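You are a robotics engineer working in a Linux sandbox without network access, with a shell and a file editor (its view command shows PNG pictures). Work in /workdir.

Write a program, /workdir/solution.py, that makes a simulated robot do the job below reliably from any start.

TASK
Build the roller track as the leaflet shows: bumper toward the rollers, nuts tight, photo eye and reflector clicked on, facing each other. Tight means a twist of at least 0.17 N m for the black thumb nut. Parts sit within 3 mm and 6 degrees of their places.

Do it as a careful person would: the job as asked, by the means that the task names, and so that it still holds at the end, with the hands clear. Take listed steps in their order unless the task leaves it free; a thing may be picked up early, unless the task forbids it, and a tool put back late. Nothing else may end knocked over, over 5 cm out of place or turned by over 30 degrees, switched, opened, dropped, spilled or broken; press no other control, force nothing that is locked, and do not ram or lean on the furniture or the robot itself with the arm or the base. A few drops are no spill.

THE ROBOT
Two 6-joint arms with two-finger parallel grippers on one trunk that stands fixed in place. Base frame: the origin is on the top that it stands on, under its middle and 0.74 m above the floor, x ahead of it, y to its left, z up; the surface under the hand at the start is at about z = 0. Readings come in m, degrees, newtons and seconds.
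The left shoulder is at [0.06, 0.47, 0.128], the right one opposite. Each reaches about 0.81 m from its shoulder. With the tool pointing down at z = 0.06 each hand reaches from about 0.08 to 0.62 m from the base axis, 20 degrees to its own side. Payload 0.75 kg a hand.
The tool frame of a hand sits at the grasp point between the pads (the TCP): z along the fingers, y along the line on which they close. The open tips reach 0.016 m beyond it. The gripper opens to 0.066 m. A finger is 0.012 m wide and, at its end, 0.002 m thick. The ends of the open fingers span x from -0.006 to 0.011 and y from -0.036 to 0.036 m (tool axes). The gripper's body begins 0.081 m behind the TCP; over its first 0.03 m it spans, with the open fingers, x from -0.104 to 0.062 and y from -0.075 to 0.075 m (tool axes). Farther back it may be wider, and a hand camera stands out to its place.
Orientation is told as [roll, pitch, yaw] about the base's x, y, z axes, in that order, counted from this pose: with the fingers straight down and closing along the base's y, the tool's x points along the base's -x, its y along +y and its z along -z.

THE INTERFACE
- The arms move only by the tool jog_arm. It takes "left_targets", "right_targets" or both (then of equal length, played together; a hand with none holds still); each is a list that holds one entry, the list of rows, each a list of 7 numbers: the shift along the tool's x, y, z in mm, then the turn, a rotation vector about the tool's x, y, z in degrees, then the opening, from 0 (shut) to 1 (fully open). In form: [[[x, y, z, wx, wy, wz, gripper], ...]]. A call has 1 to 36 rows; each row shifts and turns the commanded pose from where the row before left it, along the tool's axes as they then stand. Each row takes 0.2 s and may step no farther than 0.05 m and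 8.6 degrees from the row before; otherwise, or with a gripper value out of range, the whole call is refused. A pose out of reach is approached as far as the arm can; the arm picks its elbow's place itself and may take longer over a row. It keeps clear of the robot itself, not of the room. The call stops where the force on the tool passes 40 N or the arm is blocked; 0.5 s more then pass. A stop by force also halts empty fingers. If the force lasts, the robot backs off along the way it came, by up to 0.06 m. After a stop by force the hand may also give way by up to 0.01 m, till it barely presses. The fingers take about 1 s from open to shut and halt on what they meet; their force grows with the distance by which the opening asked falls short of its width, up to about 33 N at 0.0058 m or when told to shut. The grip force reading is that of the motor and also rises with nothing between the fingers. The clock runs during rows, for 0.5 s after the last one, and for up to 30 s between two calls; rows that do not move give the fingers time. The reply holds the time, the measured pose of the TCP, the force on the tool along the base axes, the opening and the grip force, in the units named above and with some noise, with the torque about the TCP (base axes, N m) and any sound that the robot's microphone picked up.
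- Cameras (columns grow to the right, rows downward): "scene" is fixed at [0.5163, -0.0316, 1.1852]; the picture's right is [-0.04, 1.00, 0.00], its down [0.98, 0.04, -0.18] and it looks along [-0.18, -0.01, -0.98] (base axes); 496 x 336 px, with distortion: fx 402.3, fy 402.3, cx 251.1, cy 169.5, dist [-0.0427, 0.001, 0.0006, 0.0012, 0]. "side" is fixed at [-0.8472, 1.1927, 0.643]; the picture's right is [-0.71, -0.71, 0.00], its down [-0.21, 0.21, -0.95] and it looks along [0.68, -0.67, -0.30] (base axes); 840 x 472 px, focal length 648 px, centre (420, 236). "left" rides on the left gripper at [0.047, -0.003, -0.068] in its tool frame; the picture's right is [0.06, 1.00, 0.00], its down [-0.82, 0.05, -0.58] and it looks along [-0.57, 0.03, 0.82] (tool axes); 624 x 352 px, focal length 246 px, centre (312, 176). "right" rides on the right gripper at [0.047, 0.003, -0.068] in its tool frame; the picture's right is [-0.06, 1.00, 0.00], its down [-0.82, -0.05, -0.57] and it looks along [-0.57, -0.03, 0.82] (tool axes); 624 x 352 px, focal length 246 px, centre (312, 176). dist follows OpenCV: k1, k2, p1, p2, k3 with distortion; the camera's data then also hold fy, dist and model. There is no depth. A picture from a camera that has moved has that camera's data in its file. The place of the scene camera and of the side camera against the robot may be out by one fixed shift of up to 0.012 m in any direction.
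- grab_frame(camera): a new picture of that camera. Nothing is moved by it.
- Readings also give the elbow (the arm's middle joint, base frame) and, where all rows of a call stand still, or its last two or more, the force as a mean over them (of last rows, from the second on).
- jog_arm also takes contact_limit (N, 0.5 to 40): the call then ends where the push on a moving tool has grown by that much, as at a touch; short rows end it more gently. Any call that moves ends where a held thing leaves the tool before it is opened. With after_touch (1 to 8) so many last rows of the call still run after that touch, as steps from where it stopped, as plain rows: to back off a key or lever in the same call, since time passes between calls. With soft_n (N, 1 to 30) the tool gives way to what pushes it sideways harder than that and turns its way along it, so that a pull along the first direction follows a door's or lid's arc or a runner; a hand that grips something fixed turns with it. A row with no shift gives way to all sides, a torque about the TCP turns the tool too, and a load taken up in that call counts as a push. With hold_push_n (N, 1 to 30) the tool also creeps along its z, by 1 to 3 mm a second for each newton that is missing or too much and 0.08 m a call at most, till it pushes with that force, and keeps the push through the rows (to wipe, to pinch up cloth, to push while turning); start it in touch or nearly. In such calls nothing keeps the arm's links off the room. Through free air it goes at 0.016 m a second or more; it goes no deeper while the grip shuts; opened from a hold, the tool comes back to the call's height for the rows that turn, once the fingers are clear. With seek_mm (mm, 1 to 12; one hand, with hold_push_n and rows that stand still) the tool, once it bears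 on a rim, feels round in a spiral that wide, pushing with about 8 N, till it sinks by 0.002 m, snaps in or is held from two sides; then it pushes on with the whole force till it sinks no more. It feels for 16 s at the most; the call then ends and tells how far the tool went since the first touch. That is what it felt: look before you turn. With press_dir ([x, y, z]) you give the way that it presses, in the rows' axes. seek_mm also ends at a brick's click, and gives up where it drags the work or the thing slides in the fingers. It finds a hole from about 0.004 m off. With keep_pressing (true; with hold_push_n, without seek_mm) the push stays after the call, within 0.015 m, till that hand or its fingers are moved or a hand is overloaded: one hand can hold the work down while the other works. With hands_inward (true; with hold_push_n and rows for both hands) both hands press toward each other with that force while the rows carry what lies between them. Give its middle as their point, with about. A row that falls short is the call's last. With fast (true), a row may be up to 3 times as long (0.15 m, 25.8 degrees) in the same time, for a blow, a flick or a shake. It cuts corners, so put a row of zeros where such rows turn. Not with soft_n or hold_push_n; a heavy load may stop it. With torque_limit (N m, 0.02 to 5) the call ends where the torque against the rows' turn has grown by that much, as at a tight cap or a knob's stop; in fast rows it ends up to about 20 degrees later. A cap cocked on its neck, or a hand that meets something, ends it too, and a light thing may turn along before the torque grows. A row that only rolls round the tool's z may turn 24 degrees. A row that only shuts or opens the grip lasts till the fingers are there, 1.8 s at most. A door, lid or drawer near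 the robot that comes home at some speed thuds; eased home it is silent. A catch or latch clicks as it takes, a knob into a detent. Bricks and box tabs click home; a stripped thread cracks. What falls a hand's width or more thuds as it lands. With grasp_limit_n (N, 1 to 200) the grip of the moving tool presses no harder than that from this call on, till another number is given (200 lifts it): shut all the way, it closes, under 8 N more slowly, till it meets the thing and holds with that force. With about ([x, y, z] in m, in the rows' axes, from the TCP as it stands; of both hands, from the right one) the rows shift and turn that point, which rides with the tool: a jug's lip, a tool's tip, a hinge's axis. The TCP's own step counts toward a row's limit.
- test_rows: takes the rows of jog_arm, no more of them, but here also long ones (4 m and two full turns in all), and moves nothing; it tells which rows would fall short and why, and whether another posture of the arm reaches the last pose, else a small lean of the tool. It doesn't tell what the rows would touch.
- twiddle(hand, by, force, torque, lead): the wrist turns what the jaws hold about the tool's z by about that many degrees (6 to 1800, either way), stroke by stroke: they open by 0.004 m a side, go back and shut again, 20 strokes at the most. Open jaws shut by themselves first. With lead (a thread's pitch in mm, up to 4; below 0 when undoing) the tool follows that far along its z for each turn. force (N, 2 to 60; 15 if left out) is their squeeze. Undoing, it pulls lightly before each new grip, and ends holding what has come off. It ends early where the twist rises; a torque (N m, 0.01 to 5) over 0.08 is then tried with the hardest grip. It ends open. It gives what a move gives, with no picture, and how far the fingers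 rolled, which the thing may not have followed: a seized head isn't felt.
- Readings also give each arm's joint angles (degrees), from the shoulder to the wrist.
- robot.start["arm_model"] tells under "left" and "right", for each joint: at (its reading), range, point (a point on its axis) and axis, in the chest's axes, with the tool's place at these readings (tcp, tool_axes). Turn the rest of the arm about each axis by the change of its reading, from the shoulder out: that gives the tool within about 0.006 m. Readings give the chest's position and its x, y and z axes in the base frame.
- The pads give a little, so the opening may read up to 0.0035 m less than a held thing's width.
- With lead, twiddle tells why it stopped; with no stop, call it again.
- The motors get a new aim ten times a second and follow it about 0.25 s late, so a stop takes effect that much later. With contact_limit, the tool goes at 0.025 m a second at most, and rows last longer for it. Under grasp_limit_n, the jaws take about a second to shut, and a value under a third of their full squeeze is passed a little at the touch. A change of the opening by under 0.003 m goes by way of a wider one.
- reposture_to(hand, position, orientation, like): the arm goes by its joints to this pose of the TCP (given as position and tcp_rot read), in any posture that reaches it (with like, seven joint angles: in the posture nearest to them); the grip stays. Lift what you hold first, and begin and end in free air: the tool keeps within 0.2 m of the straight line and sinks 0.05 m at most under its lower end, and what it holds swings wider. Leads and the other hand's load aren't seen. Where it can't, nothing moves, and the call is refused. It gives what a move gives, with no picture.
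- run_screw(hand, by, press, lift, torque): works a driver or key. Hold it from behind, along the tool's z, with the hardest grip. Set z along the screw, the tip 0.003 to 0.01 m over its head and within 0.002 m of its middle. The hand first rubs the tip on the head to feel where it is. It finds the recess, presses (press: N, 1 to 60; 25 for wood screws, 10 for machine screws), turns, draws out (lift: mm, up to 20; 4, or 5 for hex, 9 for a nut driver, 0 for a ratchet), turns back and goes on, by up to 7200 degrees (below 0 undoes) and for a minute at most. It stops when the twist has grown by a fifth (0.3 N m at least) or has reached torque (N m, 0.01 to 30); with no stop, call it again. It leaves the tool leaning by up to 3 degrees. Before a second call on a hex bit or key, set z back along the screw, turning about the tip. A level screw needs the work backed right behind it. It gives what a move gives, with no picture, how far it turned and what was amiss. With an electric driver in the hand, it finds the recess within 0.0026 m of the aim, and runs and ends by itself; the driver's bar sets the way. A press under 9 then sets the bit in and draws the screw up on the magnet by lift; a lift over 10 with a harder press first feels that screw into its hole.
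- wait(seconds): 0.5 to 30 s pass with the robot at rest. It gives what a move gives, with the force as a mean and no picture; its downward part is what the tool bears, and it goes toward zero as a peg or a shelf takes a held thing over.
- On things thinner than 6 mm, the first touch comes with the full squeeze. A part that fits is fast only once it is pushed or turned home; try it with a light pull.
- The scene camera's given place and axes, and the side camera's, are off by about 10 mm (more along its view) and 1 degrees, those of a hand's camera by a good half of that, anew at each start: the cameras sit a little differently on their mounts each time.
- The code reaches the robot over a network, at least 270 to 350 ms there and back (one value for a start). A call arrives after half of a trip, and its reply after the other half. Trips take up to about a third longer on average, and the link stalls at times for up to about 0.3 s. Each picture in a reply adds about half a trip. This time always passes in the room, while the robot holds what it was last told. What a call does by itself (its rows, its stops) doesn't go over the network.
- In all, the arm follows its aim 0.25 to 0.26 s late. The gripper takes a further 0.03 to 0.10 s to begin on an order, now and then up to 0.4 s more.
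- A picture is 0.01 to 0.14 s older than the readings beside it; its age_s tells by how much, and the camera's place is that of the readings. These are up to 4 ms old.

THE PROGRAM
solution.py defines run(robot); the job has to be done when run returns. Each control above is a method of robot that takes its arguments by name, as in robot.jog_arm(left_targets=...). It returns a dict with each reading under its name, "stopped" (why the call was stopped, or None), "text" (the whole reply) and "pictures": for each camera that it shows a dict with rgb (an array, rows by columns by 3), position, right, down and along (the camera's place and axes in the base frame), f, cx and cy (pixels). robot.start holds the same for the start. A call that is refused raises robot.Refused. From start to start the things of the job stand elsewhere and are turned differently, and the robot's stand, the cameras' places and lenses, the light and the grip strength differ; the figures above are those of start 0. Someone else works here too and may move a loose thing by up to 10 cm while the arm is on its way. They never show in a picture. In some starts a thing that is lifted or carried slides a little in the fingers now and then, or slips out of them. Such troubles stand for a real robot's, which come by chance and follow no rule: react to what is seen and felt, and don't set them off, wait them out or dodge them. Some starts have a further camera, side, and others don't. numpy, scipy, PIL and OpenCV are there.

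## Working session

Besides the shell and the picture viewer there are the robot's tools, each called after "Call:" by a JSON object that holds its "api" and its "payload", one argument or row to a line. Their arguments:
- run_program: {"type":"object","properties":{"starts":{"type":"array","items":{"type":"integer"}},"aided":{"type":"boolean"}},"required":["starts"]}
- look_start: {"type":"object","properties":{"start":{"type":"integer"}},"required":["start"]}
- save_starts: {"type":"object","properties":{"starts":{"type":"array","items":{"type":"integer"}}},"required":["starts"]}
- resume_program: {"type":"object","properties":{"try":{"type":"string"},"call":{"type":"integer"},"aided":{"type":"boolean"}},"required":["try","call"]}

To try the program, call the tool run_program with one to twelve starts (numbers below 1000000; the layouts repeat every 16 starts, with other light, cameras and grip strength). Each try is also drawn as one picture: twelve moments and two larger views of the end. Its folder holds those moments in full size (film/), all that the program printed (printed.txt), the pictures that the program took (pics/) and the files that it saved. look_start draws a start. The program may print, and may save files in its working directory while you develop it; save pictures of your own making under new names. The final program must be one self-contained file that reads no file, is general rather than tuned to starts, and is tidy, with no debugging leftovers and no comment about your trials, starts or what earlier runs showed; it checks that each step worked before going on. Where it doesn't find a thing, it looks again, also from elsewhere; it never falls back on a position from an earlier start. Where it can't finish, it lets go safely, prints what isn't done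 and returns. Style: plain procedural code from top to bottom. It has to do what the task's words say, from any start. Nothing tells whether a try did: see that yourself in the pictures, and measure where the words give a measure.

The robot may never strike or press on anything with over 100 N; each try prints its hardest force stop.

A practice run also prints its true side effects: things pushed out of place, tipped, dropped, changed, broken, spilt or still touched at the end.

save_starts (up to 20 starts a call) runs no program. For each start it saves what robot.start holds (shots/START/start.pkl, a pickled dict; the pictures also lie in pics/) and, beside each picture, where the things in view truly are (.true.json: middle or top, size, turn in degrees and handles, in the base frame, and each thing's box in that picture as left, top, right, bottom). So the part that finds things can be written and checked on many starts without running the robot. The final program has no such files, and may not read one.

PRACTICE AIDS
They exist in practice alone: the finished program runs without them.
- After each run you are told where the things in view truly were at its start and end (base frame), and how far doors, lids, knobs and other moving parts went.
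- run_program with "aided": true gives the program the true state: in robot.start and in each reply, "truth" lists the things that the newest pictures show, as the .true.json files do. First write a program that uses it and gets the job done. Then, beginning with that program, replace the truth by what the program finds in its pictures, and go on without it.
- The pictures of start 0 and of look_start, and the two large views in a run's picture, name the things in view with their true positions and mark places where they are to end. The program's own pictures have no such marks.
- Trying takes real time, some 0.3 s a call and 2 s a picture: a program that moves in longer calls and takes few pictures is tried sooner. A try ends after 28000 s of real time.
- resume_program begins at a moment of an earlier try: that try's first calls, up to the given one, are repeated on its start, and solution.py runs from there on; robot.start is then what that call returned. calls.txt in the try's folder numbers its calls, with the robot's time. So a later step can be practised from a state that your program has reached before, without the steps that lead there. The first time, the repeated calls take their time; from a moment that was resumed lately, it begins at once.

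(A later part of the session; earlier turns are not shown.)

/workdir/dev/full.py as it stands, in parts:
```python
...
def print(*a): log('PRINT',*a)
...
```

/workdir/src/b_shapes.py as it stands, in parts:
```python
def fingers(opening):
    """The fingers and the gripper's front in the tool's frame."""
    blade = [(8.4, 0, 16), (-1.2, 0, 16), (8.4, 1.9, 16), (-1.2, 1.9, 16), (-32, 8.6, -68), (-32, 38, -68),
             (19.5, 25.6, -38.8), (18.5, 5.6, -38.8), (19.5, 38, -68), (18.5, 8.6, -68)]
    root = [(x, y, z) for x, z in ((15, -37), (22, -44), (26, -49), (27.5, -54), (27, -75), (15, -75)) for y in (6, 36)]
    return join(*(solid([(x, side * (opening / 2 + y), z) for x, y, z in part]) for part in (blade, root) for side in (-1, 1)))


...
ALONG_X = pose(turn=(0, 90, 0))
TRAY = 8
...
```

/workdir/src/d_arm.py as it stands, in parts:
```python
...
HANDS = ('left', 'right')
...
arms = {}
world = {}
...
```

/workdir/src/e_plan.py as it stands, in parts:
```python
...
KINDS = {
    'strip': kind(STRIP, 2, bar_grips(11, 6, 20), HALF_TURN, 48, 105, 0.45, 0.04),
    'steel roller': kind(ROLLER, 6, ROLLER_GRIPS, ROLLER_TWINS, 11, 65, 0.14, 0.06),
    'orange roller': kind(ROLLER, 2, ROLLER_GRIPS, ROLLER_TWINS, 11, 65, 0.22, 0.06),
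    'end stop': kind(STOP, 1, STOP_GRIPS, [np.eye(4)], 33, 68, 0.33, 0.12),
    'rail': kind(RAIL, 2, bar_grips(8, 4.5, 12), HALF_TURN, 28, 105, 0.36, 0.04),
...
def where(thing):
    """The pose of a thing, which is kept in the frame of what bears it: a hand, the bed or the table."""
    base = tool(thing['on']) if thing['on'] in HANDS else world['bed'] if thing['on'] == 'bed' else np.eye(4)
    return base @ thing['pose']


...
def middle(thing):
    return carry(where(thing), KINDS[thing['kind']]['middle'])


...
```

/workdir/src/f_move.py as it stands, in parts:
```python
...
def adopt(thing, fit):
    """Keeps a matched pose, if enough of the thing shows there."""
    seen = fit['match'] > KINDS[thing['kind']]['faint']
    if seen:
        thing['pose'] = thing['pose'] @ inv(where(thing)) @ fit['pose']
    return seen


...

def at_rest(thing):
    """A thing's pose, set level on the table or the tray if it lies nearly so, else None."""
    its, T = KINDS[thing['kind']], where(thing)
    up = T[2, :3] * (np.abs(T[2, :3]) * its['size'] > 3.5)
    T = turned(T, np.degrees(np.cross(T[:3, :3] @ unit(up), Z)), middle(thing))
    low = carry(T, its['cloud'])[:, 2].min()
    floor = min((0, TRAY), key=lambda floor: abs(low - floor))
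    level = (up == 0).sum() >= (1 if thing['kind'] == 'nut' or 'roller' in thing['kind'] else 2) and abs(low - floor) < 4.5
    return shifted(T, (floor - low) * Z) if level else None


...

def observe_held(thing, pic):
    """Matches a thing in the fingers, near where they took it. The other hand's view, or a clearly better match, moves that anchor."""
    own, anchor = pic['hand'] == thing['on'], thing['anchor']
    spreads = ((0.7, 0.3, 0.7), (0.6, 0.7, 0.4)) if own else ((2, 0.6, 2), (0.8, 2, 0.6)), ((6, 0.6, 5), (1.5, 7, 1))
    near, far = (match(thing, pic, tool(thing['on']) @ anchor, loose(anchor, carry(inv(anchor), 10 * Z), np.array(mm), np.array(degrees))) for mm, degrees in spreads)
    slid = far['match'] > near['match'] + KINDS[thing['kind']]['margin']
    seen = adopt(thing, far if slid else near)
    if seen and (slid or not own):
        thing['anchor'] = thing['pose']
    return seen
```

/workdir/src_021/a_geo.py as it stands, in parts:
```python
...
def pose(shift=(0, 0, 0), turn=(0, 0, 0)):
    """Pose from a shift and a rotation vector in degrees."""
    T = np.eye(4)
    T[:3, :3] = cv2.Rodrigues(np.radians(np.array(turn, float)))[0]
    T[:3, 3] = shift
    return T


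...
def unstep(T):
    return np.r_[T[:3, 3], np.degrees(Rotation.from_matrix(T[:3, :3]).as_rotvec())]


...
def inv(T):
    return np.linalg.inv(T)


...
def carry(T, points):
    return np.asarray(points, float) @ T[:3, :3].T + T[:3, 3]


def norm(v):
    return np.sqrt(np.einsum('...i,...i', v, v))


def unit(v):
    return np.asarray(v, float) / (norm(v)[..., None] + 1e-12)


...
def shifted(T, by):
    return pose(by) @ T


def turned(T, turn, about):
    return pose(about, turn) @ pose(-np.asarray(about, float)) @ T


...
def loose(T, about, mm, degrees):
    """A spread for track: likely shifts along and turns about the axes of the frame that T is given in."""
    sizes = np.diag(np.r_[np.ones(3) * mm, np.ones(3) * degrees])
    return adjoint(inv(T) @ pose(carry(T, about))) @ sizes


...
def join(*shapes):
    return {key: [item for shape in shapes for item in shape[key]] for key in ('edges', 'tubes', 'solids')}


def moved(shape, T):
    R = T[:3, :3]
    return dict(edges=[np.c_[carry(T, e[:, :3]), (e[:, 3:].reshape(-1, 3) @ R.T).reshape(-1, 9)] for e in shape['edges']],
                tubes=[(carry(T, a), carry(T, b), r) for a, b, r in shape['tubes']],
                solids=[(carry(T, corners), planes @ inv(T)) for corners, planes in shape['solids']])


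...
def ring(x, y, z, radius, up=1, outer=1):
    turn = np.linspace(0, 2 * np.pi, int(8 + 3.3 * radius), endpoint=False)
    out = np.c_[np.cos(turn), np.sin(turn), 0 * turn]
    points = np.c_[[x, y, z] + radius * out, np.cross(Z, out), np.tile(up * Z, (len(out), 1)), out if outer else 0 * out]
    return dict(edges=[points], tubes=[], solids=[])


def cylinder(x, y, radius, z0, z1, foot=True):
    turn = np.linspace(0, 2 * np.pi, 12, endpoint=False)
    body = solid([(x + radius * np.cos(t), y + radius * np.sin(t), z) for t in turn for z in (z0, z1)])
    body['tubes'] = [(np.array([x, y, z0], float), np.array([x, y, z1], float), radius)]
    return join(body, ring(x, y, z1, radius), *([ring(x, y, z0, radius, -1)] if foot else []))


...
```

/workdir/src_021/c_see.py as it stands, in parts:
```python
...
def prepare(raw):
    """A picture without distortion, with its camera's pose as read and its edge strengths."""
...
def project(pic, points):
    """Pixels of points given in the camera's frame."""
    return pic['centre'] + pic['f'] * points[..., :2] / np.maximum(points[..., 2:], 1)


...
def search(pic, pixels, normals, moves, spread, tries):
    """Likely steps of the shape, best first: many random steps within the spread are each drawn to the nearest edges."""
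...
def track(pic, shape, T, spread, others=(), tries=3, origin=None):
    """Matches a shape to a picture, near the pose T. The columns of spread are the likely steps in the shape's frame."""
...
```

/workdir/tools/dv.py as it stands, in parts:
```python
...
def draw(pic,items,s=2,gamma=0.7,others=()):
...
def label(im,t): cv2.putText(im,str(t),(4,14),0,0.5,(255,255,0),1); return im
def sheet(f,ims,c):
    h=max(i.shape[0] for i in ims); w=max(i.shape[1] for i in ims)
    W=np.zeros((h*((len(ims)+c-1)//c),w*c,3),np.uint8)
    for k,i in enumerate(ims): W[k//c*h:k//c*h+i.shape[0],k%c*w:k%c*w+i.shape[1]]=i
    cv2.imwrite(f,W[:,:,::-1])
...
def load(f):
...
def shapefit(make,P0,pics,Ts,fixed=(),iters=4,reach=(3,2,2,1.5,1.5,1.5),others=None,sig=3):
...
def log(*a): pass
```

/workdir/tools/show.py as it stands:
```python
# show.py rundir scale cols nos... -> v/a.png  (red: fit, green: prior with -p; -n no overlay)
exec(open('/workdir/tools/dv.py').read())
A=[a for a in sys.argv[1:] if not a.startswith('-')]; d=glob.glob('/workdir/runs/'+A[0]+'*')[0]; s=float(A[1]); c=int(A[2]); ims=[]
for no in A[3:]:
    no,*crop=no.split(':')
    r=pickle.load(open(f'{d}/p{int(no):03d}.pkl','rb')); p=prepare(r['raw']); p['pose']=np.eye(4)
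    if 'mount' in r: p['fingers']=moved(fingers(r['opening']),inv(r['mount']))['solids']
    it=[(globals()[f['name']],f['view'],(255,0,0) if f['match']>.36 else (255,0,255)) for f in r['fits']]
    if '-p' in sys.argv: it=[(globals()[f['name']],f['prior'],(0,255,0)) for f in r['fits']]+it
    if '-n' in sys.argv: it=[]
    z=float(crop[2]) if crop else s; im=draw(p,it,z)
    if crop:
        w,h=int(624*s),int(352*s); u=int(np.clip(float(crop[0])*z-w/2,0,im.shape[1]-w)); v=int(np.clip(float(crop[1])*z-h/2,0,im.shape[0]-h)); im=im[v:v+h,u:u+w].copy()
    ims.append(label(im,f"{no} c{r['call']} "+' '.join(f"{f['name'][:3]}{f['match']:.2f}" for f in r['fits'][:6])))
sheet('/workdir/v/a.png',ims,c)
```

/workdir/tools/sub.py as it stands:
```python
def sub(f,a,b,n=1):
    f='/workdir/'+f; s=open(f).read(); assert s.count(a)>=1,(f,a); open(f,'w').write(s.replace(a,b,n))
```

```bash
cd /workdir && python - <<'E'
exec(open('tools/sub.py').read())
f='src/f_move.py'
s=open(f).read()
a=s.index('def at_rest(thing)'); b=s.index('def observe_held')
s=s[:a]+'''def at_rest(name, T):
    """The pose, set level on the table or the tray if a part lies nearly so, else None."""
    its = KINDS[name]
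    twin = max(T @ its['twins'], key=lambda twin: np.abs(twin[2, :3]).max())
    up = np.where(np.abs(twin[2, :3]) * its['size'] > 3.5, twin[2, :3], 0)
    T = turned(T, np.degrees(np.cross(twin[:3, :3] @ unit(up), Z)), carry(T, its['middle']))
    low = carry(T, its['cloud'])[:, 2].min()
    floor = min((0, TRAY), key=lambda floor: abs(low - floor))
    return shifted(T, (floor - low) * Z) if np.count_nonzero(up) == 1 and abs(low - floor) < 4.5 else None


def observe_lying(thing, pic, mm=4):
    """Matches a loose thing. A long one may have been pushed along itself, and most likely it rests level."""
    its, T = KINDS[thing['kind']], where(thing)
    spin_doubt, tilt_doubt = 4 if its['small'] else 2, 30 / its['size'].max()
    best = match(thing, pic, T, loose(T, its['middle'], mm, spin_doubt))
    if not its['small'] and mm > 3:
        fits = [match(thing, pic, T @ pose(side * x * X), np.diag([7, mm, 2, 1, 1, 1]), track) for x in np.arange(17.5, 0.4 * its['size'][0], 17.5) for side in (-1, 1)]
        pushed = max(fits, key=lambda fit: fit['match'] * (fit['count'] > 0.7 * best['count']))
        if pushed['match'] > best['match'] + its['margin'] / 2:
            best, T = pushed, pushed['pose']
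    T = at_rest(thing['kind'], T)
    if T is not None:
        level = match(thing, pic, T, loose(T, its['middle'], np.array([mm, mm, 0.8]), np.array([tilt_doubt, tilt_doubt, spin_doubt])))
        best = level if level['match'] > best['match'] - its['margin'] else best
    return adopt(thing, best)


'''+s[b:]
open(f,'w').write(s)
E
sed -n 40,81p tools/dv.py | grep -n "def " ; cat > dev/close.py <<'E'
exec(open('/workdir/tools/dv.py').read())
import re
NM={'ROLLER':'roller','STRIP':'strip','RAIL':'rail','STOP':'end stop','NUT':'nut'}
_m=match
def match(*a):
    f=_m(*a); L.append(f); return f
for d in sorted(glob.glob('/workdir/runs/021*')):
    lines=open(d+'/log.txt').read().split('\n'); ck='01'
    for i,l in enumerate(lines):
        if 'CHECKPOINT' in l: ck=l.split()[-1]
        if 'PLAN' in l and 'lean' in l:
            m=re.search(r'  p(\d+) (\w+) m([\d.]+)',lines[i+1])
            if not m: continue
            r=pickle.load(open(f'{d}/p{int(m.group(1)):03d}.pkl','rb'))
            if r['opening']<50: continue
            a,w,n=pickle.load(open(f'{d}/ck_{ck}.pkl','rb')); arms.update(a); world.update(w)
            p=prepare(r['raw']); p['pose']=r['pose']; p['fingers']=moved(fingers(r['opening']),inv(r['mount']))['solids']
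            kind=l.split('PLAN ')[1].split(' left')[0].split(' right')[0]; T=r['pose']@r['fits'][0]['prior']
            th=dict(kind=kind,on='table',pose=T); world['things']=[t for t in world['things'] if t['on'] not in HANDS and norm(middle(t)-middle(th))>12]+[th]
            L=[]; t0=time.process_time(); rest=at_rest(kind,T); seen=observe_lying(th,p); its=KINDS[kind]
            dd=unstep(inv(T)@th['pose']); d2=unstep(inv(L[0]['pose'])@th['pose'])
            print(d[-2:],m.group(1),kind[:6],seen,'free %.2f'%L[0]['match'],'alt %.2f'%max([f['match'] for f in L[1:-1]]+[0]),'rest %.2f'%L[-1]['match'] if rest is not None else 'norest',dd[:3].round(1),'vs free',d2[[0,1,2,4]].round(1),'low %.1f'%carry(L[0]['pose'],its['cloud'])[:,2].min(),'%.1fs'%(time.process_time()-t0))
E
python dev/close.py 2>&1 | cut -c1-150
```

```text
3:def shapefit(make,P0,pics,Ts,fixed=(),iters=4,reach=(3,2,2,1.5,1.5,1.5),others=None,sig=3):
12:            def allpts(S):
32:def loadp(run,no):
36:def ray(p,u,v): return p['pose'][:3,:3]@np.r_[(np.array([u,v])-p['centre'])/p['f'],1]
37:def ground(p,u,v,z=0): r=ray(p,u,v); o=p['pose'][:3,3]; return o+r*(z-o[2])/r[2]
38:def tri(*obs):
42:def log(*a): pass
54 29 strip True free 0.73 alt 0.74 rest 0.75 [0.4 0.6 0. ] vs free [ 0.  -0.  -0.   0.1] low 8.7 0.3s
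54 36 strip True free 0.77 alt 0.78 rest 0.78 [-0.5  0.3  0.1] vs free [ 0.   0.  -0.   0.1] low 8.9 0.3s
54 42 orange True free 0.52 alt 0.49 rest 0.50 [1.8 0.1 1.2] vs free [-2.2  0.1 -0.7 -1.6] low 7.6 0.2s
54 48 orange True free 0.57 alt 0.52 rest 0.52 [1.5 1.1 1. ] vs free [ 0.5  0.  -1.2 -1.9] low 7.8 0.2s
54 55 steel  True free 0.35 alt 0.34 rest 0.36 [ 1.1 -0.8 -1.5] vs free [-0.  -0.  -2.3 -1.2] low 9.3 0.1s
54 61 steel  True free 0.40 alt 0.40 rest 0.39 [-0.3 -1.2 -0.8] vs free [-0.3 -0.  -2.  -1.2] low 9.2 0.1s
54 67 steel  True free 0.39 alt 0.36 rest 0.37 [-0.7  0.2 -0.4] vs free [-0.4 -0.1 -2.5 -0.9] low 9.9 0.2s
54 73 steel  True free 0.40 alt 0.39 rest 0.41 [ 1.3 -0.4  2.4] vs free [-1.7  0.   0.1 -1.3] low -1.3 0.2s
54 80 steel  True free 0.44 alt 0.43 norest [ 0.2  0.7 -0.7] vs free [ 0.  0. -0. -0.] low 18.9 0.1s
54 86 steel  True free 0.50 alt 0.46 rest 0.34 [ 3.1 -2.  -2.3] vs free [0. 0. 0. 0.] low 1.6 0.1s
54 92 steel  True free 0.33 alt 0.32 rest 0.30 [-0.3  1.  -0.2] vs free [ 0.1 -0.1 -0.4 -1. ] low -0.8 0.1s
54 99 end st True free 0.80 alt 0.78 rest 0.74 [-1.2  0.   0.9] vs free [ 1.  -2.1 -0.7  0. ] low 9.0 0.1s
54 115 rail True free 0.96 alt 0.96 rest 0.96 [-0.1  0.1 -0.4] vs free [ 0.7  0.1 -0.5  0. ] low 8.8 0.2s
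54 121 rail True free 0.95 alt 0.95 rest 0.95 [ 0.2 -0.3  0.4] vs free [ 1.1 -0.2 -0.5  0.2] low 8.4 0.2s
54 127 nut True free 0.62 alt 0.00 rest 0.50 [-1.6 -0.2 -0.4] vs free [ 1.9 -1.   0.5 -6.9] low 6.5 0.0s
56 29 strip True free 0.73 alt 0.79 rest 0.81 [29.4 -3.2  0.4] vs free [34.9 -0.   0.1  0.2] low 8.0 0.3s
56 92 strip True free 0.69 alt 0.78 rest 0.80 [33.7 -1.7  0.2] vs free [35.   0.1 -0.1 -0. ] low 8.8 0.3s
58 29 strip True free 0.73 alt 0.73 rest 0.73 [ 0.2 -0.  -0.6] vs free [-0.   0.1  0.3  0.3] low 7.0 0.3s
58 35 strip True free 0.72 alt 0.72 rest 0.73 [-0.8  0.1  1.3] vs free [-0.3  0.  -0.5  0.1] low 9.2 0.2s
58 41 steel  True free 0.44 alt 0.47 rest 0.46 [ 1.4 -1.  -1.3] vs free [ 1.2 -0.   0.4 -2.3] low 5.2 0.1s
58 47 steel  True free 0.50 alt 0.51 rest 0.51 [ 0.7 -0.9 -3.7] vs free [ 0.2  0.  -0.7 -1.8] low 6.6 0.1s
58 53 steel  True free 0.46 alt 0.45 rest 0.48 [ 0.5 -0.6 -0.5] vs free [ 1.4  0.   0.6 -2.3] low 5.0 0.1s
58 60 steel  True free 0.47 alt 0.45 rest 0.45 [ 1.7 -1.1 -0.3] vs free [ 1.4 -0.   0.9 -2.8] low 4.1 0.1s
58 66 steel  True free 0.58 alt 0.56 rest 0.54 [-1.8 -1.5 -1.8] vs free [-0.6  0.   0.1 -2.3] low -2.7 0.1s
58 72 steel  True free 0.54 alt 0.56 norest [-0.1  0.8 -2.7] vs free [ 0.  0. -0.  0.] low -1.5 0.1s
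58 76 steel  True free 0.57 alt 0.56 rest 0.57 [ 1.3 -1.4 -0.9] vs free [ 1.9 -0.1  0.2  0.1] low -0.3 0.1s
58 82 orange True free 0.62 alt 0.56 rest 0.41 [2.4 3.2 5.8] vs free [ 0.  0. -0. -0.] low 6.0 0.1s
58 88 orange True free 0.61 alt 0.61 norest [-0.  -0.2 -0.5] vs free [-0.  0. -0.  0.] low 5.0 0.1s
58 114 end st True free 0.82 alt 0.81 rest 0.80 [ 0.2 -1.2  0.4] vs free [-0.5  0.1 -1.7  0.3] low 9.7 0.1s
58 123 rail True free 0.93 alt 0.93 rest 0.93 [ 0.2 -1.  -0.2] vs free [ 0.  -0.3 -0.1 -0. ] low 0.1 0.2s
58 129 rail True free 0.89 alt 0.90 rest 0.89 [-1.3  0.1  0.4] vs free [-0.2  0.1 -1.3  0.5] low 1.0 0.2s
58 139 nut False free 0.23 alt 0.00 norest [0. 0. 0.] vs free [-5.8 -6.3  4.3 -0.5] low 39.1 0.0s
59 29 strip True free 0.70 alt 0.71 rest 0.71 [-0.2 -0.1 -0.1] vs free [ 0.   0.1 -0.   0.3] low 8.7 0.2s
59 30 strip False free 0.04 alt 0.04 rest 0.03 [0. 0. 0.] vs free [-0.6 -7.6 -0.2 -0. ] low 9.0 0.3s
59 35 strip True free 0.73 alt 0.68 rest 0.72 [ 0.1  0.3 -0.3] vs free [-0.2  0.3 -0.8  0.1] low 10.3 0.3s
59 41 strip True free 0.72 alt 0.72 rest 0.72 [ 0.1 -0.   0.1] vs free [ 0.2 -0.1 -0.6  0. ] low 9.9 0.3s
59 47 steel  True free 0.40 alt 0.36 norest [ 3.2 -2.1  3.7] vs free [ 0.  0. -0. -0.] low 2.0 0.1s
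59 53 steel  True free 0.35 alt 0.30 rest 0.33 [ 1.4 -2.2  0.8] vs free [-1.5  0.  -8.5 -1.4] low 7.3 0.1s
59 60 steel  True free 0.51 alt 0.51 norest [ 4.2 -0.2  0.3] vs free [ 0. -0.  0. -0.] low 24.1 0.1s
59 68 steel  True free 0.50 alt 0.49 norest [ 3.6 -1.3 -2.2] vs free [ 0. -0. -0.  0.] low 22.1 0.1s
59 74 steel  True free 0.38 alt 0.39 rest 0.39 [ 0.2 -0.9 -1.5] vs free [ 0.5  0.  -0.9 -1.6] low 7.6 0.1s
59 112 steel  True free 0.41 alt 0.39 rest 0.36 [-1.5 -1.2 -1.8] vs free [-1.4 -0.2 -7.4 -1.5] low 6.2 0.1s
59 118 steel  True free 0.41 alt 0.40 rest 0.41 [ 0.6 -1.  -0.2] vs free [ 0.5  0.  -1.9 -2.5] low -0.6 0.1s
59 124 steel  True free 0.39 alt 0.37 rest 0.27 [ 0.5 -1.2 -3.3] vs free [-0. -0. -0. -0.] low 0.1 0.1s
59 130 orange True free 0.54 alt 0.51 rest 0.50 [1.6 1.  3.1] vs free [-1.8  0.1 -0.5 -1.7] low 7.1 0.1s
59 137 orange True free 0.56 alt 0.51 norest [-0.4 -1.2  5.3] vs free [ 0.  0.  0. -0.] low 20.6 0.1s
59 143 orange True free 0.55 alt 0.52 rest 0.50 [-1.4  2.2 -1. ] vs free [-2.4  0.1 -1.2 -1.5] low 8.2 0.1s
59 150 orange True free 0.60 alt 0.53 norest [-2.1 -0.7  2.8] vs free [ 0. -0.  0.  0.] low 16.5 0.1s
59 156 end st True free 0.83 alt 0.83 rest 0.77 [-1.  -0.9  0.3] vs free [-0.3 -1.5 -2.2 -0.1] low 10.4 0.1s
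59 166 rail True free 0.86 alt 0.86 rest 0.77 [-0.1 -0.4  1.6] vs free [ 0.  0. -0.  0.] low 11.7 0.2s
59 172 rail True free 0.91 alt 0.89 rest 0.86 [ 0.2 -0.6  1.4] vs free [-0.  0.  0.  0.] low 3.7 0.2s
59 179 nut True free 0.57 alt 0.00 rest 0.57 [-1.   0.3  0.6] vs free [-0.2  0.3 -0.4  0.9] low 0.1 0.0s
59 185 nut True free 0.64 alt 0.00 rest 0.62 [-1.7 -2.2  0.1] vs free [ 0.3  0.  -1.2  0.2] low 1.2 0.0s
59 191 nut True free 0.74 alt 0.00 rest 0.55 [-1.7 -2.  -5.8] vs free [ 0.  0.  0. -0.] low -7.1 0.0s
59 201 nut True free 0.67 alt 0.00 rest 0.63 [-0.7  1.  -2.1] vs free [-1.5  0.8 -1.7  0.9] low 2.0 0.0s
62 29 strip True free 0.79 alt 0.80 rest 0.81 [-0.4 -0.3  0.1] vs free [-0.   0.1 -0.   0. ] low 8.3 0.2s
62 35 strip True free 0.79 alt 0.80 rest 0.81 [-0.3 -0.6  0.4] vs free [ 0.1 -0.1 -0.1 -0. ] low 8.7 0.2s
62 41 steel  True free 0.46 alt 0.43 rest 0.41 [-1.7 -0.5 -0. ] vs free [ 0.4  0.   0.9 -1.8] low -2.6 0.1s
62 47 steel  True free 0.37 alt 0.35 rest 0.38 [-0.4 -0.8  1.7] vs free [-0.4 -0.1 -1.6 -0.5] low 9.2 0.1s
62 52 steel  True free 0.27 alt 0.34 norest [23.6  7.  -0.1] vs free [21.   0.   2.   0.2] low 41.7 0.1s
62 53 steel  True free 0.29 alt 0.27 norest [ 1.   1.3 -0.4] vs free [-0.  0.  0.  0.] low 41.2 0.1s
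62 54 steel  True free 0.26 alt 0.28 norest [ 1.6  0.2 -2.9] vs free [ 0.  0.  0. -0.] low 39.1 0.1s
62 55 steel  True free 0.29 alt 0.29 norest [ 8.2  0.1 -0.6] vs free [ 0. -0.  0. -0.] low 36.5 0.1s
62 56 steel  True free 0.31 alt 0.31 norest [ 1.4 -0.5 -0.6] vs free [ 0. -0.  0. -0.] low 35.9 0.1s
62 57 steel  True free 0.31 alt 0.27 norest [-0.2  0.6  3.2] vs free [0. 0. 0. 0.] low 36.9 0.1s
62 58 steel  True free 0.30 alt 0.28 norest [1.8 0.1 2.7] vs free [0. 0. 0. 0.] low 40.8 0.1s
66 29 strip True free 0.75 alt 0.75 rest 0.66 [ 0.3  0.7 -0. ] vs free [ 0. -0.  0. -0.] low 9.3 0.3s
66 35 strip True free 0.76 alt 0.76 rest 0.77 [-0.3  0.3 -0.3] vs free [ 0.   0.  -0.2  0.1] low 9.3 0.3s
66 41 steel  True free 0.55 alt 0.52 rest 0.44 [-0.2 -0.1 -1.1] vs free [0. 0. 0. 0.] low -4.2 0.1s
66 48 steel  True free 0.44 alt 0.43 rest 0.48 [ 5.8 -0.5 -1. ] vs free [-0.1  0.  -0.9 -0.6] low 8.3 0.1s
66 55 steel  True free 0.45 alt 0.45 rest 0.44 [ 2.  -1.   1.5] vs free [ 0.1  0.  -0.5 -1.3] low 7.2 0.1s
66 61 steel  True free 0.49 alt 0.49 rest 0.49 [ 2.3 -1.1 -0.6] vs free [ 0.2 -0.   1.3 -0.9] low 5.2 0.1s
66 67 steel  True free 0.38 alt 0.39 rest 0.36 [-0.8 -0.8  3. ] vs free [-0.4 -0.1  1.8 -2.5] low -4.5 0.1s
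66 74 steel  True free 0.52 alt 0.49 rest 0.45 [ 0.7  0.7 -0.9] vs free [-0.  0.  0.  0.] low -4.6 0.1s
66 81 orange True free 0.63 alt 0.60 norest [2.8 1.5 2.7] vs free [ 0.  0. -0. -0.] low -6.1 0.1s
66 87 orange True free 0.60 alt 0.60 norest [-0.4  0.6 -0.7] vs free [ 0. -0.  0. -0.] low 4.8 0.1s
66 93 end st True free 0.72 alt 0.72 rest 0.71 [-0.9  0.4  0.5] vs free [-0.1  0.   0.1  0.1] low 7.9 0.1s
66 99 rail True free 0.91 alt 0.90 rest 0.71 [-0.3  0.   0.6] vs free [-0.  0. -0.  0.] low 9.3 0.2s
66 105 rail True free 0.91 alt 0.91 rest 0.75 [-0.6 -0.2  1.1] vs free [ 0.  0. -0.  0.] low 0.1 0.2s
66 111 nut True free 0.69 alt 0.00 rest 0.70 [-3.5  0.3  2.1] vs free [-0.3  0.   0.4  0.5] low 7.6 0.0s
66 112 nut True free 0.70 alt 0.00 rest 0.45 [-4.7  1.9  5. ] vs free [ 0. -0. -0. -0.] low 7.9 0.0s
66 113 nut True free 0.72 alt 0.00 rest 0.68 [-2.5  0.3  0.6] vs free [ 0.7  0.3 -1.4 -0.9] low 1.3 0.0s
66 119 nut True free 0.67 alt 0.00 rest 0.66 [-1.7  0.2  2.9] vs free [ 0.1  0.1 -0.4  0.6] low 8.5 0.0s
66 120 nut True free 0.65 alt 0.00 rest 0.64 [-1.  -0.2  1.5] vs free [ 0.4  0.1 -0.8  0.3] low 8.9 0.0s
66 121 nut True free 0.67 alt 0.00 rest 0.67 [-1.1 -0.1  0.9] vs free [ 0.5  0.2 -0.8 -0.2] low 8.8 0.0s
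66 127 nut False free 0.28 alt 0.00 rest 0.25 [ 0.  0. -0.] vs free [ 3.2  8.4 -3.2 -0.1] low 8.5 0.0s
66 132 nut False free 0.21 alt 0.00 rest 0.18 [0. 0. 0.] vs free [ 1.1 11.5 -1.8 -0.2] low 8.4 0.0s
```

```bash
cd /workdir && python - <<'E'
import json,glob
for s in (2,5):
    f=sorted(glob.glob(f'shots/{s}/pics/*scene*.true.json'))[0]; d=json.load(open(f)); d=d['things'] if isinstance(d,dict) else d
    for t in d: print(s,t['name'],t.get('centre'),t.get('size'),t.get('yaw'),{k:v for k,v in t.items() if k not in('name','centre','size','yaw','box')})
E
sed -n 42,70p tools/dv.py; python tools/show.py 021_start58 1.25 2 82:330:150:2.5 83:330:150:2.5 53:330:150:2.5 54:330:150:2.5
```

```text
2 roller track bed [0.28, 0.054, 0.033] [0.327, 0.22, 0.066] 180.0 {'tilt': 0, 'foot_top_z': [0.0, 0.066]}
2 white bearing strip [0.302, 0.363, 0.018] [0.285, 0.014, 0.02] 0.0 {'tilt': 0, 'foot_top_z': [0.008, 0.028]}
2 teal guide rail [0.309, 0.551, 0.006] [0.285, 0.014, 0.012] -16.0 {'tilt': 0, 'foot_top_z': [0.0, 0.012]}
2 white bearing strip [0.302, 0.318, 0.018] [0.285, 0.014, 0.02] 0.0 {'tilt': 0, 'foot_top_z': [0.008, 0.028]}
2 teal guide rail [0.342, 0.416, 0.014] [0.285, 0.014, 0.012] 4.0 {'tilt': 0, 'foot_top_z': [0.008, 0.02]}
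2 steel roller [0.025, -0.129, 0.01] [0.02, 0.138, 0.02] -91.0 {'tilt': 0, 'foot_top_z': [0.0, 0.02]}
2 steel roller [0.354, -0.108, 0.01] [0.02, 0.138, 0.02] 109.0 {'tilt': 0, 'foot_top_z': [0.0, 0.02]}
2 steel roller [0.283, -0.244, 0.018] [0.02, 0.138, 0.02] 0.0 {'tilt': 4, 'foot_top_z': [0.007, 0.029]}
2 steel roller [0.462, -0.424, 0.01] [0.02, 0.138, 0.02] -89.0 {'tilt': 0, 'foot_top_z': [0.0, 0.02]}
2 steel roller [0.359, -0.244, 0.018] [0.02, 0.138, 0.02] 0.0 {'tilt': 4, 'foot_top_z': [0.007, 0.029]}
2 steel roller [0.435, -0.244, 0.018] [0.02, 0.138, 0.02] 0.0 {'tilt': 4, 'foot_top_z': [0.007, 0.029]}
2 orange brake roller [0.557, -0.323, 0.01] [0.02, 0.138, 0.02] 30.0 {'tilt': 0, 'foot_top_z': [0.0, 0.02]}
2 orange brake roller [0.397, -0.244, 0.018] [0.02, 0.138, 0.02] 0.0 {'tilt': 4, 'foot_top_z': [0.007, 0.029]}
2 yellow end stop [0.368, 0.268, 0.034] [0.012, 0.136, 0.052] -90.0 {'tilt': 0, 'foot_top_z': [0.008, 0.06]}
2 black thumb nut [0.271, -0.459, 0.007] [0.024, 0.024, 0.013] 92.0 {'tilt': 0, 'foot_top_z': [0.0, 0.013]}
2 black thumb nut [0.186, -0.38, 0.015] [0.024, 0.024, 0.013] -16.0 {'tilt': 0, 'foot_top_z': [0.008, 0.021]}
5 roller track bed [0.312, -0.023, 0.033] [0.327, 0.22, 0.066] -88.0 {'tilt': 0, 'foot_top_z': [0.0, 0.066]}
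5 white bearing strip [0.351, 0.325, 0.018] [0.285, 0.014, 0.02] -3.0 {'tilt': 0, 'foot_top_z': [0.008, 0.028]}
5 teal guide rail [0.357, 0.483, 0.011] [0.285, 0.014, 0.012] 147.0 {'tilt': 4, 'foot_top_z': [0.0, 0.022]}
5 white bearing strip [0.349, 0.28, 0.018] [0.285, 0.014, 0.02] -3.0 {'tilt': 0, 'foot_top_z': [0.008, 0.028]}
5 teal guide rail [0.104, 0.238, 0.006] [0.285, 0.014, 0.012] -96.0 {'tilt': 0, 'foot_top_z': [0.0, 0.012]}
5 steel roller [0.15, 0.007, 0.01] [0.02, 0.138, 0.02] 1.0 {'tilt': 0, 'foot_top_z': [0.0, 0.02]}
5 steel roller [0.257, -0.294, 0.018] [0.02, 0.138, 0.02] 0.0 {'tilt': 4, 'foot_top_z': [0.007, 0.029]}
5 steel roller [0.382, -0.497, 0.01] [0.02, 0.138, 0.02] -64.0 {'tilt': 0, 'foot_top_z': [0.0, 0.02]}
5 steel roller [0.114, -0.32, 0.01] [0.02, 0.138, 0.02] -137.0 {'tilt': 62, 'foot_top_z': [-0.003, 0.024]}
5 steel roller [0.409, -0.294, 0.018] [0.02, 0.138, 0.02] 0.0 {'tilt': 4, 'foot_top_z': [0.007, 0.029]}
5 steel roller [0.487, 0.065, 0.01] [0.02, 0.138, 0.02] -169.0 {'tilt': 0, 'foot_top_z': [0.0, 0.02]}
5 orange brake roller [0.65, -0.432, 0.01] [0.02, 0.138, 0.02] -13.0 {'tilt': 0, 'foot_top_z': [0.0, 0.02]}
5 orange brake roller [0.447, -0.294, 0.018] [0.02, 0.138, 0.02] 0.0 {'tilt': 4, 'foot_top_z': [0.007, 0.029]}
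5 yellow end stop [0.411, 0.226, 0.034] [0.012, 0.136, 0.052] -93.0 {'tilt': 0, 'foot_top_z': [0.008, 0.06]}
5 black thumb nut [0.311, -0.227, 0.015] [0.024, 0.024, 0.013] -53.0 {'tilt': 0, 'foot_top_z': [0.008, 0.021]}
5 black thumb nut [0.22, -0.443, 0.011] [0.024, 0.024, 0.013] -8.0 {'tilt': 90, 'foot_top_z': [-0.005, 0.027]}
def shapefit(make,P0,pics,Ts,fixed=(),iters=4,reach=(3,2,2,1.5,1.5,1.5),others=None,sig=3):
    "joint fit of shape parameters and per-picture poses"
    p=dict(P0); K=[k for k in p if k not in fixed]; Ts=list(Ts)
    for it in range(iters):
        S=make(p); dS=[make(dict(p,**{k:p[k]+.002})) for k in K]
        H=np.zeros((len(K)+6*len(pics),)*2); g=np.zeros(len(H)); ms=[]
        for j,pic in enumerate(pics):
            f=outline(pic,S,Ts[j],others[j] if others else (),gap=1.5); px,n,mv=linearise(pic,Ts[j],f); way,cl=nearest_edges(pic,px,n,reach[it]); Jp=np.einsum('ni,nij->nj',n,mv)
            eye=carry(inv(Ts[j]),pic['pose'][:3,3])
            def allpts(S):
                o=[np.vstack(S['edges'])[:,:6]]
                for a,b,r in S['tubes']:
                    ax=unit(b-a); out=eye-a-ax*((eye-a)@ax); near=min(.9,r/norm(out))
                    for s in(-1,1):
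                        rim=r*(near*unit(out)+s*np.sqrt(1-near**2)*np.cross(ax,unit(out))); o.append(edge(a+rim,b+rim,Z,Z)['edges'][0][:,:6])
                return np.vstack(o)
            A=allpts(S); from scipy.spatial import cKDTree; idx=cKDTree(A).query(f)[1]
            J=np.zeros((len(f),len(H))); J[:,len(K)+6*j:][:,:6]=Jp
            for k,s in enumerate(dS):
                B=allpts(s)
                if len(B)==len(A): J[:,k]=((B-A)[idx,:3]*Jp[:,:3]).sum(1)/.002
            w=cl/(1+(way/(.4*reach[it]))**2)**2; H+=(J.T*w)@J; g+=(J.T*w)@way; ms.append(np.mean(cl*np.exp(-(way/.8)**2)))
        H[range(len(K)),range(len(K))]+=1/sig**2; H+=np.eye(len(H))*1e-3
        d=np.linalg.solve(H,g)
        for k,v in zip(K,d): p[k]+=v
        Ts=[T@step(v) for T,v in zip(Ts,d[len(K):].reshape(-1,6))]
    sd=np.sqrt(np.diag(np.linalg.inv(H)))
    print(' '.join(f'{k}={p[k]:.2f}({s:.2f})' for k,s in zip(K,sd)),np.array(ms))
    return p,Ts
```

View /workdir/v/a.png

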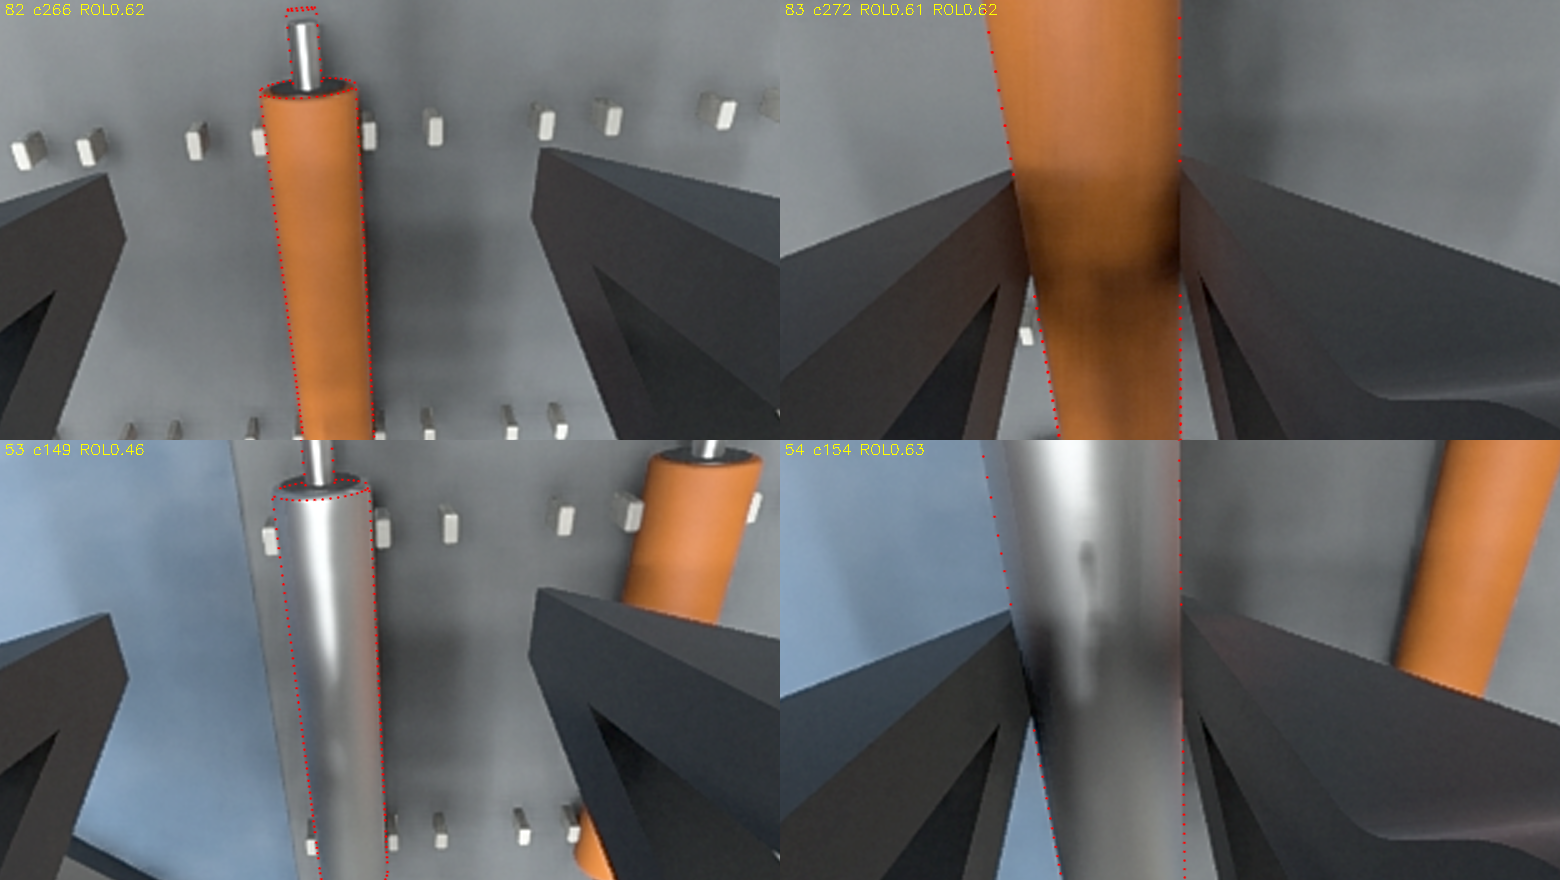

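```bash
cd /workdir && cat > /tmp/a.py <<'E'
exec(open('tools/dv.py').read())
ims=[]
for run,no in (('58',82),('58',88),('59',130),('54',42),('66',81),('58',66),('59',118),('66',41)):
    r=pickle.load(open(f'runs/021_start{run}/p{no:03d}.pkl','rb')); p=prepare(r['raw']); p['pose']=np.eye(4); V=r['fits'][0]['view']
    for x in (-60,60):
        c=project(p,carry(V,x*X)); near=norm(carry(V,x*X))<norm(carry(V,-x*X)); z=5 if near else 9
        im=cv2.resize((255*(p['rgb']/255.)**.8).astype(np.uint8),None,fx=z,fy=z,interpolation=cv2.INTER_CUBIC); im=np.pad(im,((200,200),(200,200),(0,0)))
        u,v=((c+.5)*z+200).astype(int); v=np.clip(v,190,im.shape[0]-190)
        ims.append((not near,label(im[v-190:v+190,u-100:u+100].copy(),f'{run} {no}')))
sheet('v/a.png',[i for k,i in ims if not k]+[i for k,i in ims if k],8)
E
python /tmp/a.py
```

```text
(no output)
```

View /workdir/v/a.png

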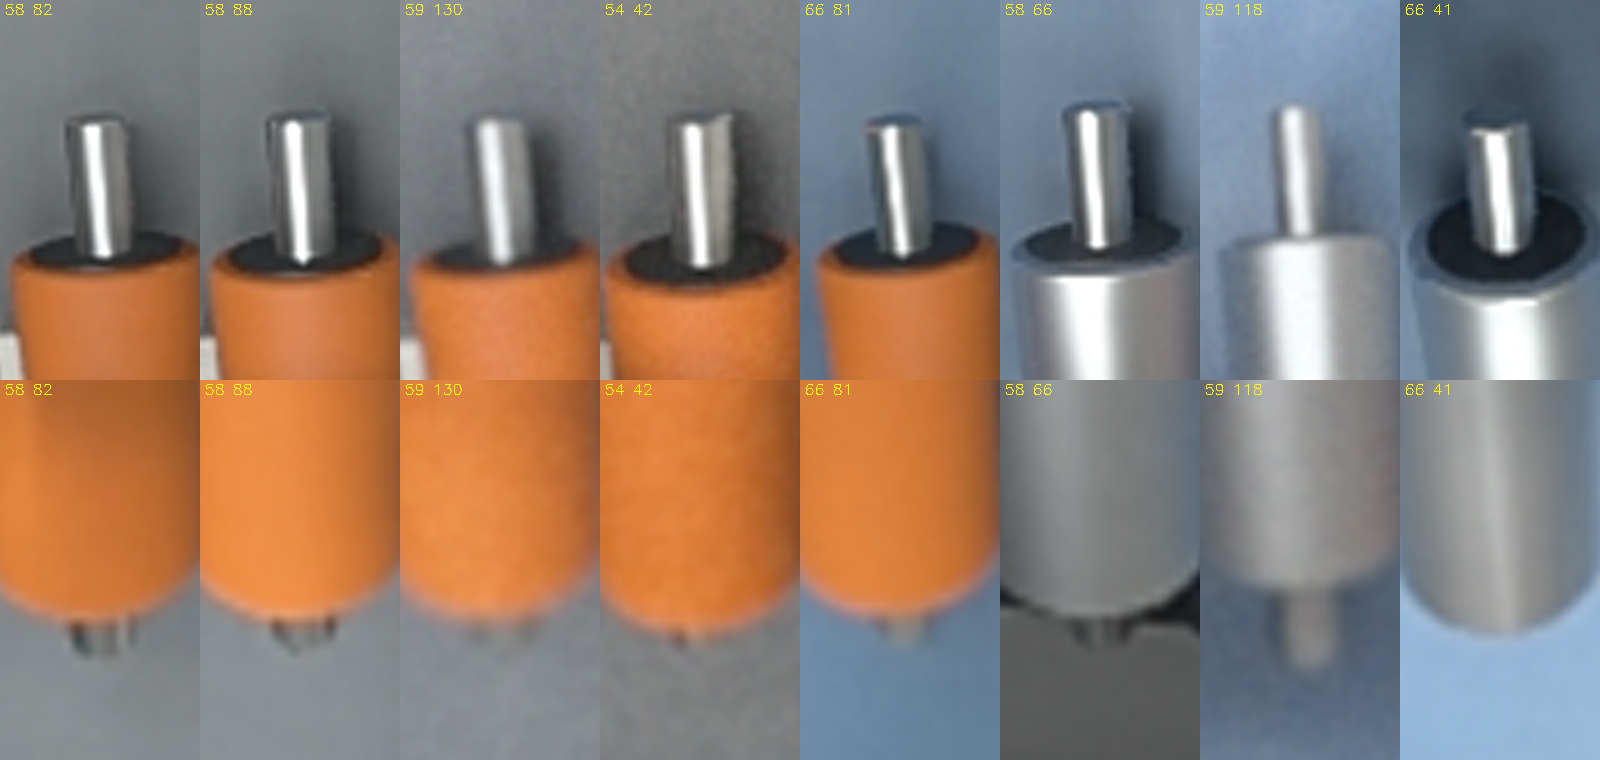

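```bash
cd /workdir && cat > dev/rolfit.py <<'E'
exec(open('/workdir/tools/dv.py').read())
def make(p):
    half=join(ring(0,0,p['L'],p['Rr']),ring(0,0,p['Lc'],p['Rc'],1,0),cylinder(0,0,p['r'],p['Lc'],p['P'],False),ring(0,0,p['Lc'],p['r'],1,0))
    body=cylinder(0,0,p['R'],-53,53); body['edges']=[]
    return join(moved(body,ALONG_X),*(moved(half,pose(turn=(0,a,0))) for a in (90,-90)))
for name,LST in (('orange',[('58',82),('58',88),('59',130),('54',42),('54',48),('66',81),('66',87),('59',143),('59',137),('59',150)]),('steel',[('58',66),('59',118),('66',41),('58',47),('58',53),('58',60),('58',72),('66',55),('66',61),('66',74),('62',41),('54',86),('54',80)])):
    pics=[];Ts=[]
    for run,no in LST:
        r=pickle.load(open(f'runs/021_start{run}/p{no:03d}.pkl','rb')); p=prepare(r['raw']); p['pose']=r['pose']; p['fingers']=moved(fingers(r['opening']),inv(r['mount']))['solids']
        pics.append(p); Ts.append(r['pose']@r['fits'][0]['view'])
    P=dict(R=10,Rr=9.8,L=54.5,Lc=55.4,Rc=8.3,r=3,P=69)
    for it in range(3):
        S=make(P); Ts=[track(p,S,T,np.diag([2,.5,3,.1,2,.3]))['pose'] for p,T in zip(pics,Ts)]
        P,Ts=shapefit(make,P,pics,Ts,fixed=('P',),iters=5,sig=1)
    print(name,'pitch in cam dir',np.round([np.degrees(T[2,0])*np.sign(carry(inv(T),p['pose'][:3,3])[0]) for p,T in zip(pics,Ts)],1),'z',np.round([T[2,3] for T in Ts],1))
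    ims=[]
    for p,T in list(zip(pics,Ts))[:8]:
        im=draw(p,[(make(P),T)],4); x=60*np.sign(carry(inv(T),p['pose'][:3,3])[0]); u,v=(project(p,carry(inv(p['pose'])@T,x*X))*4).astype(int)+200; im=np.pad(im,((200,200),(200,200),(0,0))); ims.append(im[v-120:v+120,u-90:u+90])
    globals()[name]=ims
sheet('v/a.png',orange+steel,8)
E
python dev/rolfit.py
```

```text
R=9.95(0.05) Rr=9.07(0.14) L=55.47(0.13) Lc=55.50(0.13) Rc=8.69(0.15) r=2.93(0.07) [0.72 0.66 0.61 0.57 0.63 0.71 0.65 0.6  0.52 0.55]
R=10.04(0.04) Rr=9.10(0.14) L=55.91(0.11) Lc=55.91(0.11) Rc=8.93(0.15) r=2.97(0.07) [0.74 0.69 0.62 0.59 0.65 0.74 0.67 0.6  0.53 0.57]
R=10.05(0.04) Rr=9.08(0.14) L=56.05(0.10) Lc=56.05(0.11) Rc=8.92(0.15) r=2.98(0.07) [0.75 0.7  0.63 0.6  0.66 0.74 0.68 0.61 0.54 0.56]
orange pitch in cam dir [-0.9 -1.2 -0.9 -1.  -0.9 -1.3 -0.9 -0.5  0.2 -0.5] z [17.1 16.8 17.1 17.6 18.2  5.7 16.  17.8 31.1 28.7]
R=9.89(0.03) Rr=9.70(1.00) L=55.60(0.09) Lc=56.07(0.09) Rc=8.17(0.09) r=2.90(0.05) [0.66 0.51 0.64 0.6  0.56 0.55 0.71 0.5  0.58 0.62 0.55 0.54 0.47]
R=9.89(0.03) Rr=9.70(1.00) L=55.79(0.08) Lc=56.26(0.08) Rc=8.18(0.09) r=2.92(0.05) [0.68 0.52 0.64 0.61 0.58 0.55 0.71 0.51 0.59 0.62 0.56 0.54 0.48]
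R=9.89(0.03) Rr=9.70(1.00) L=55.79(0.08) Lc=56.26(0.08) Rc=8.18(0.09) r=2.92(0.05) [0.69 0.52 0.64 0.61 0.58 0.56 0.71 0.51 0.59 0.62 0.56 0.54 0.48]
steel pitch in cam dir [-0.2 -0.1 -1.   0.4  0.2  0.4 -0.6  1.   0.4 -0.6 -0.6  0.6  0.7] z [ 9.8 10.2  8.6 18.  18.2 18.1  8.1 18.  16.8  7.4  9.2 11.9 30.7]
```

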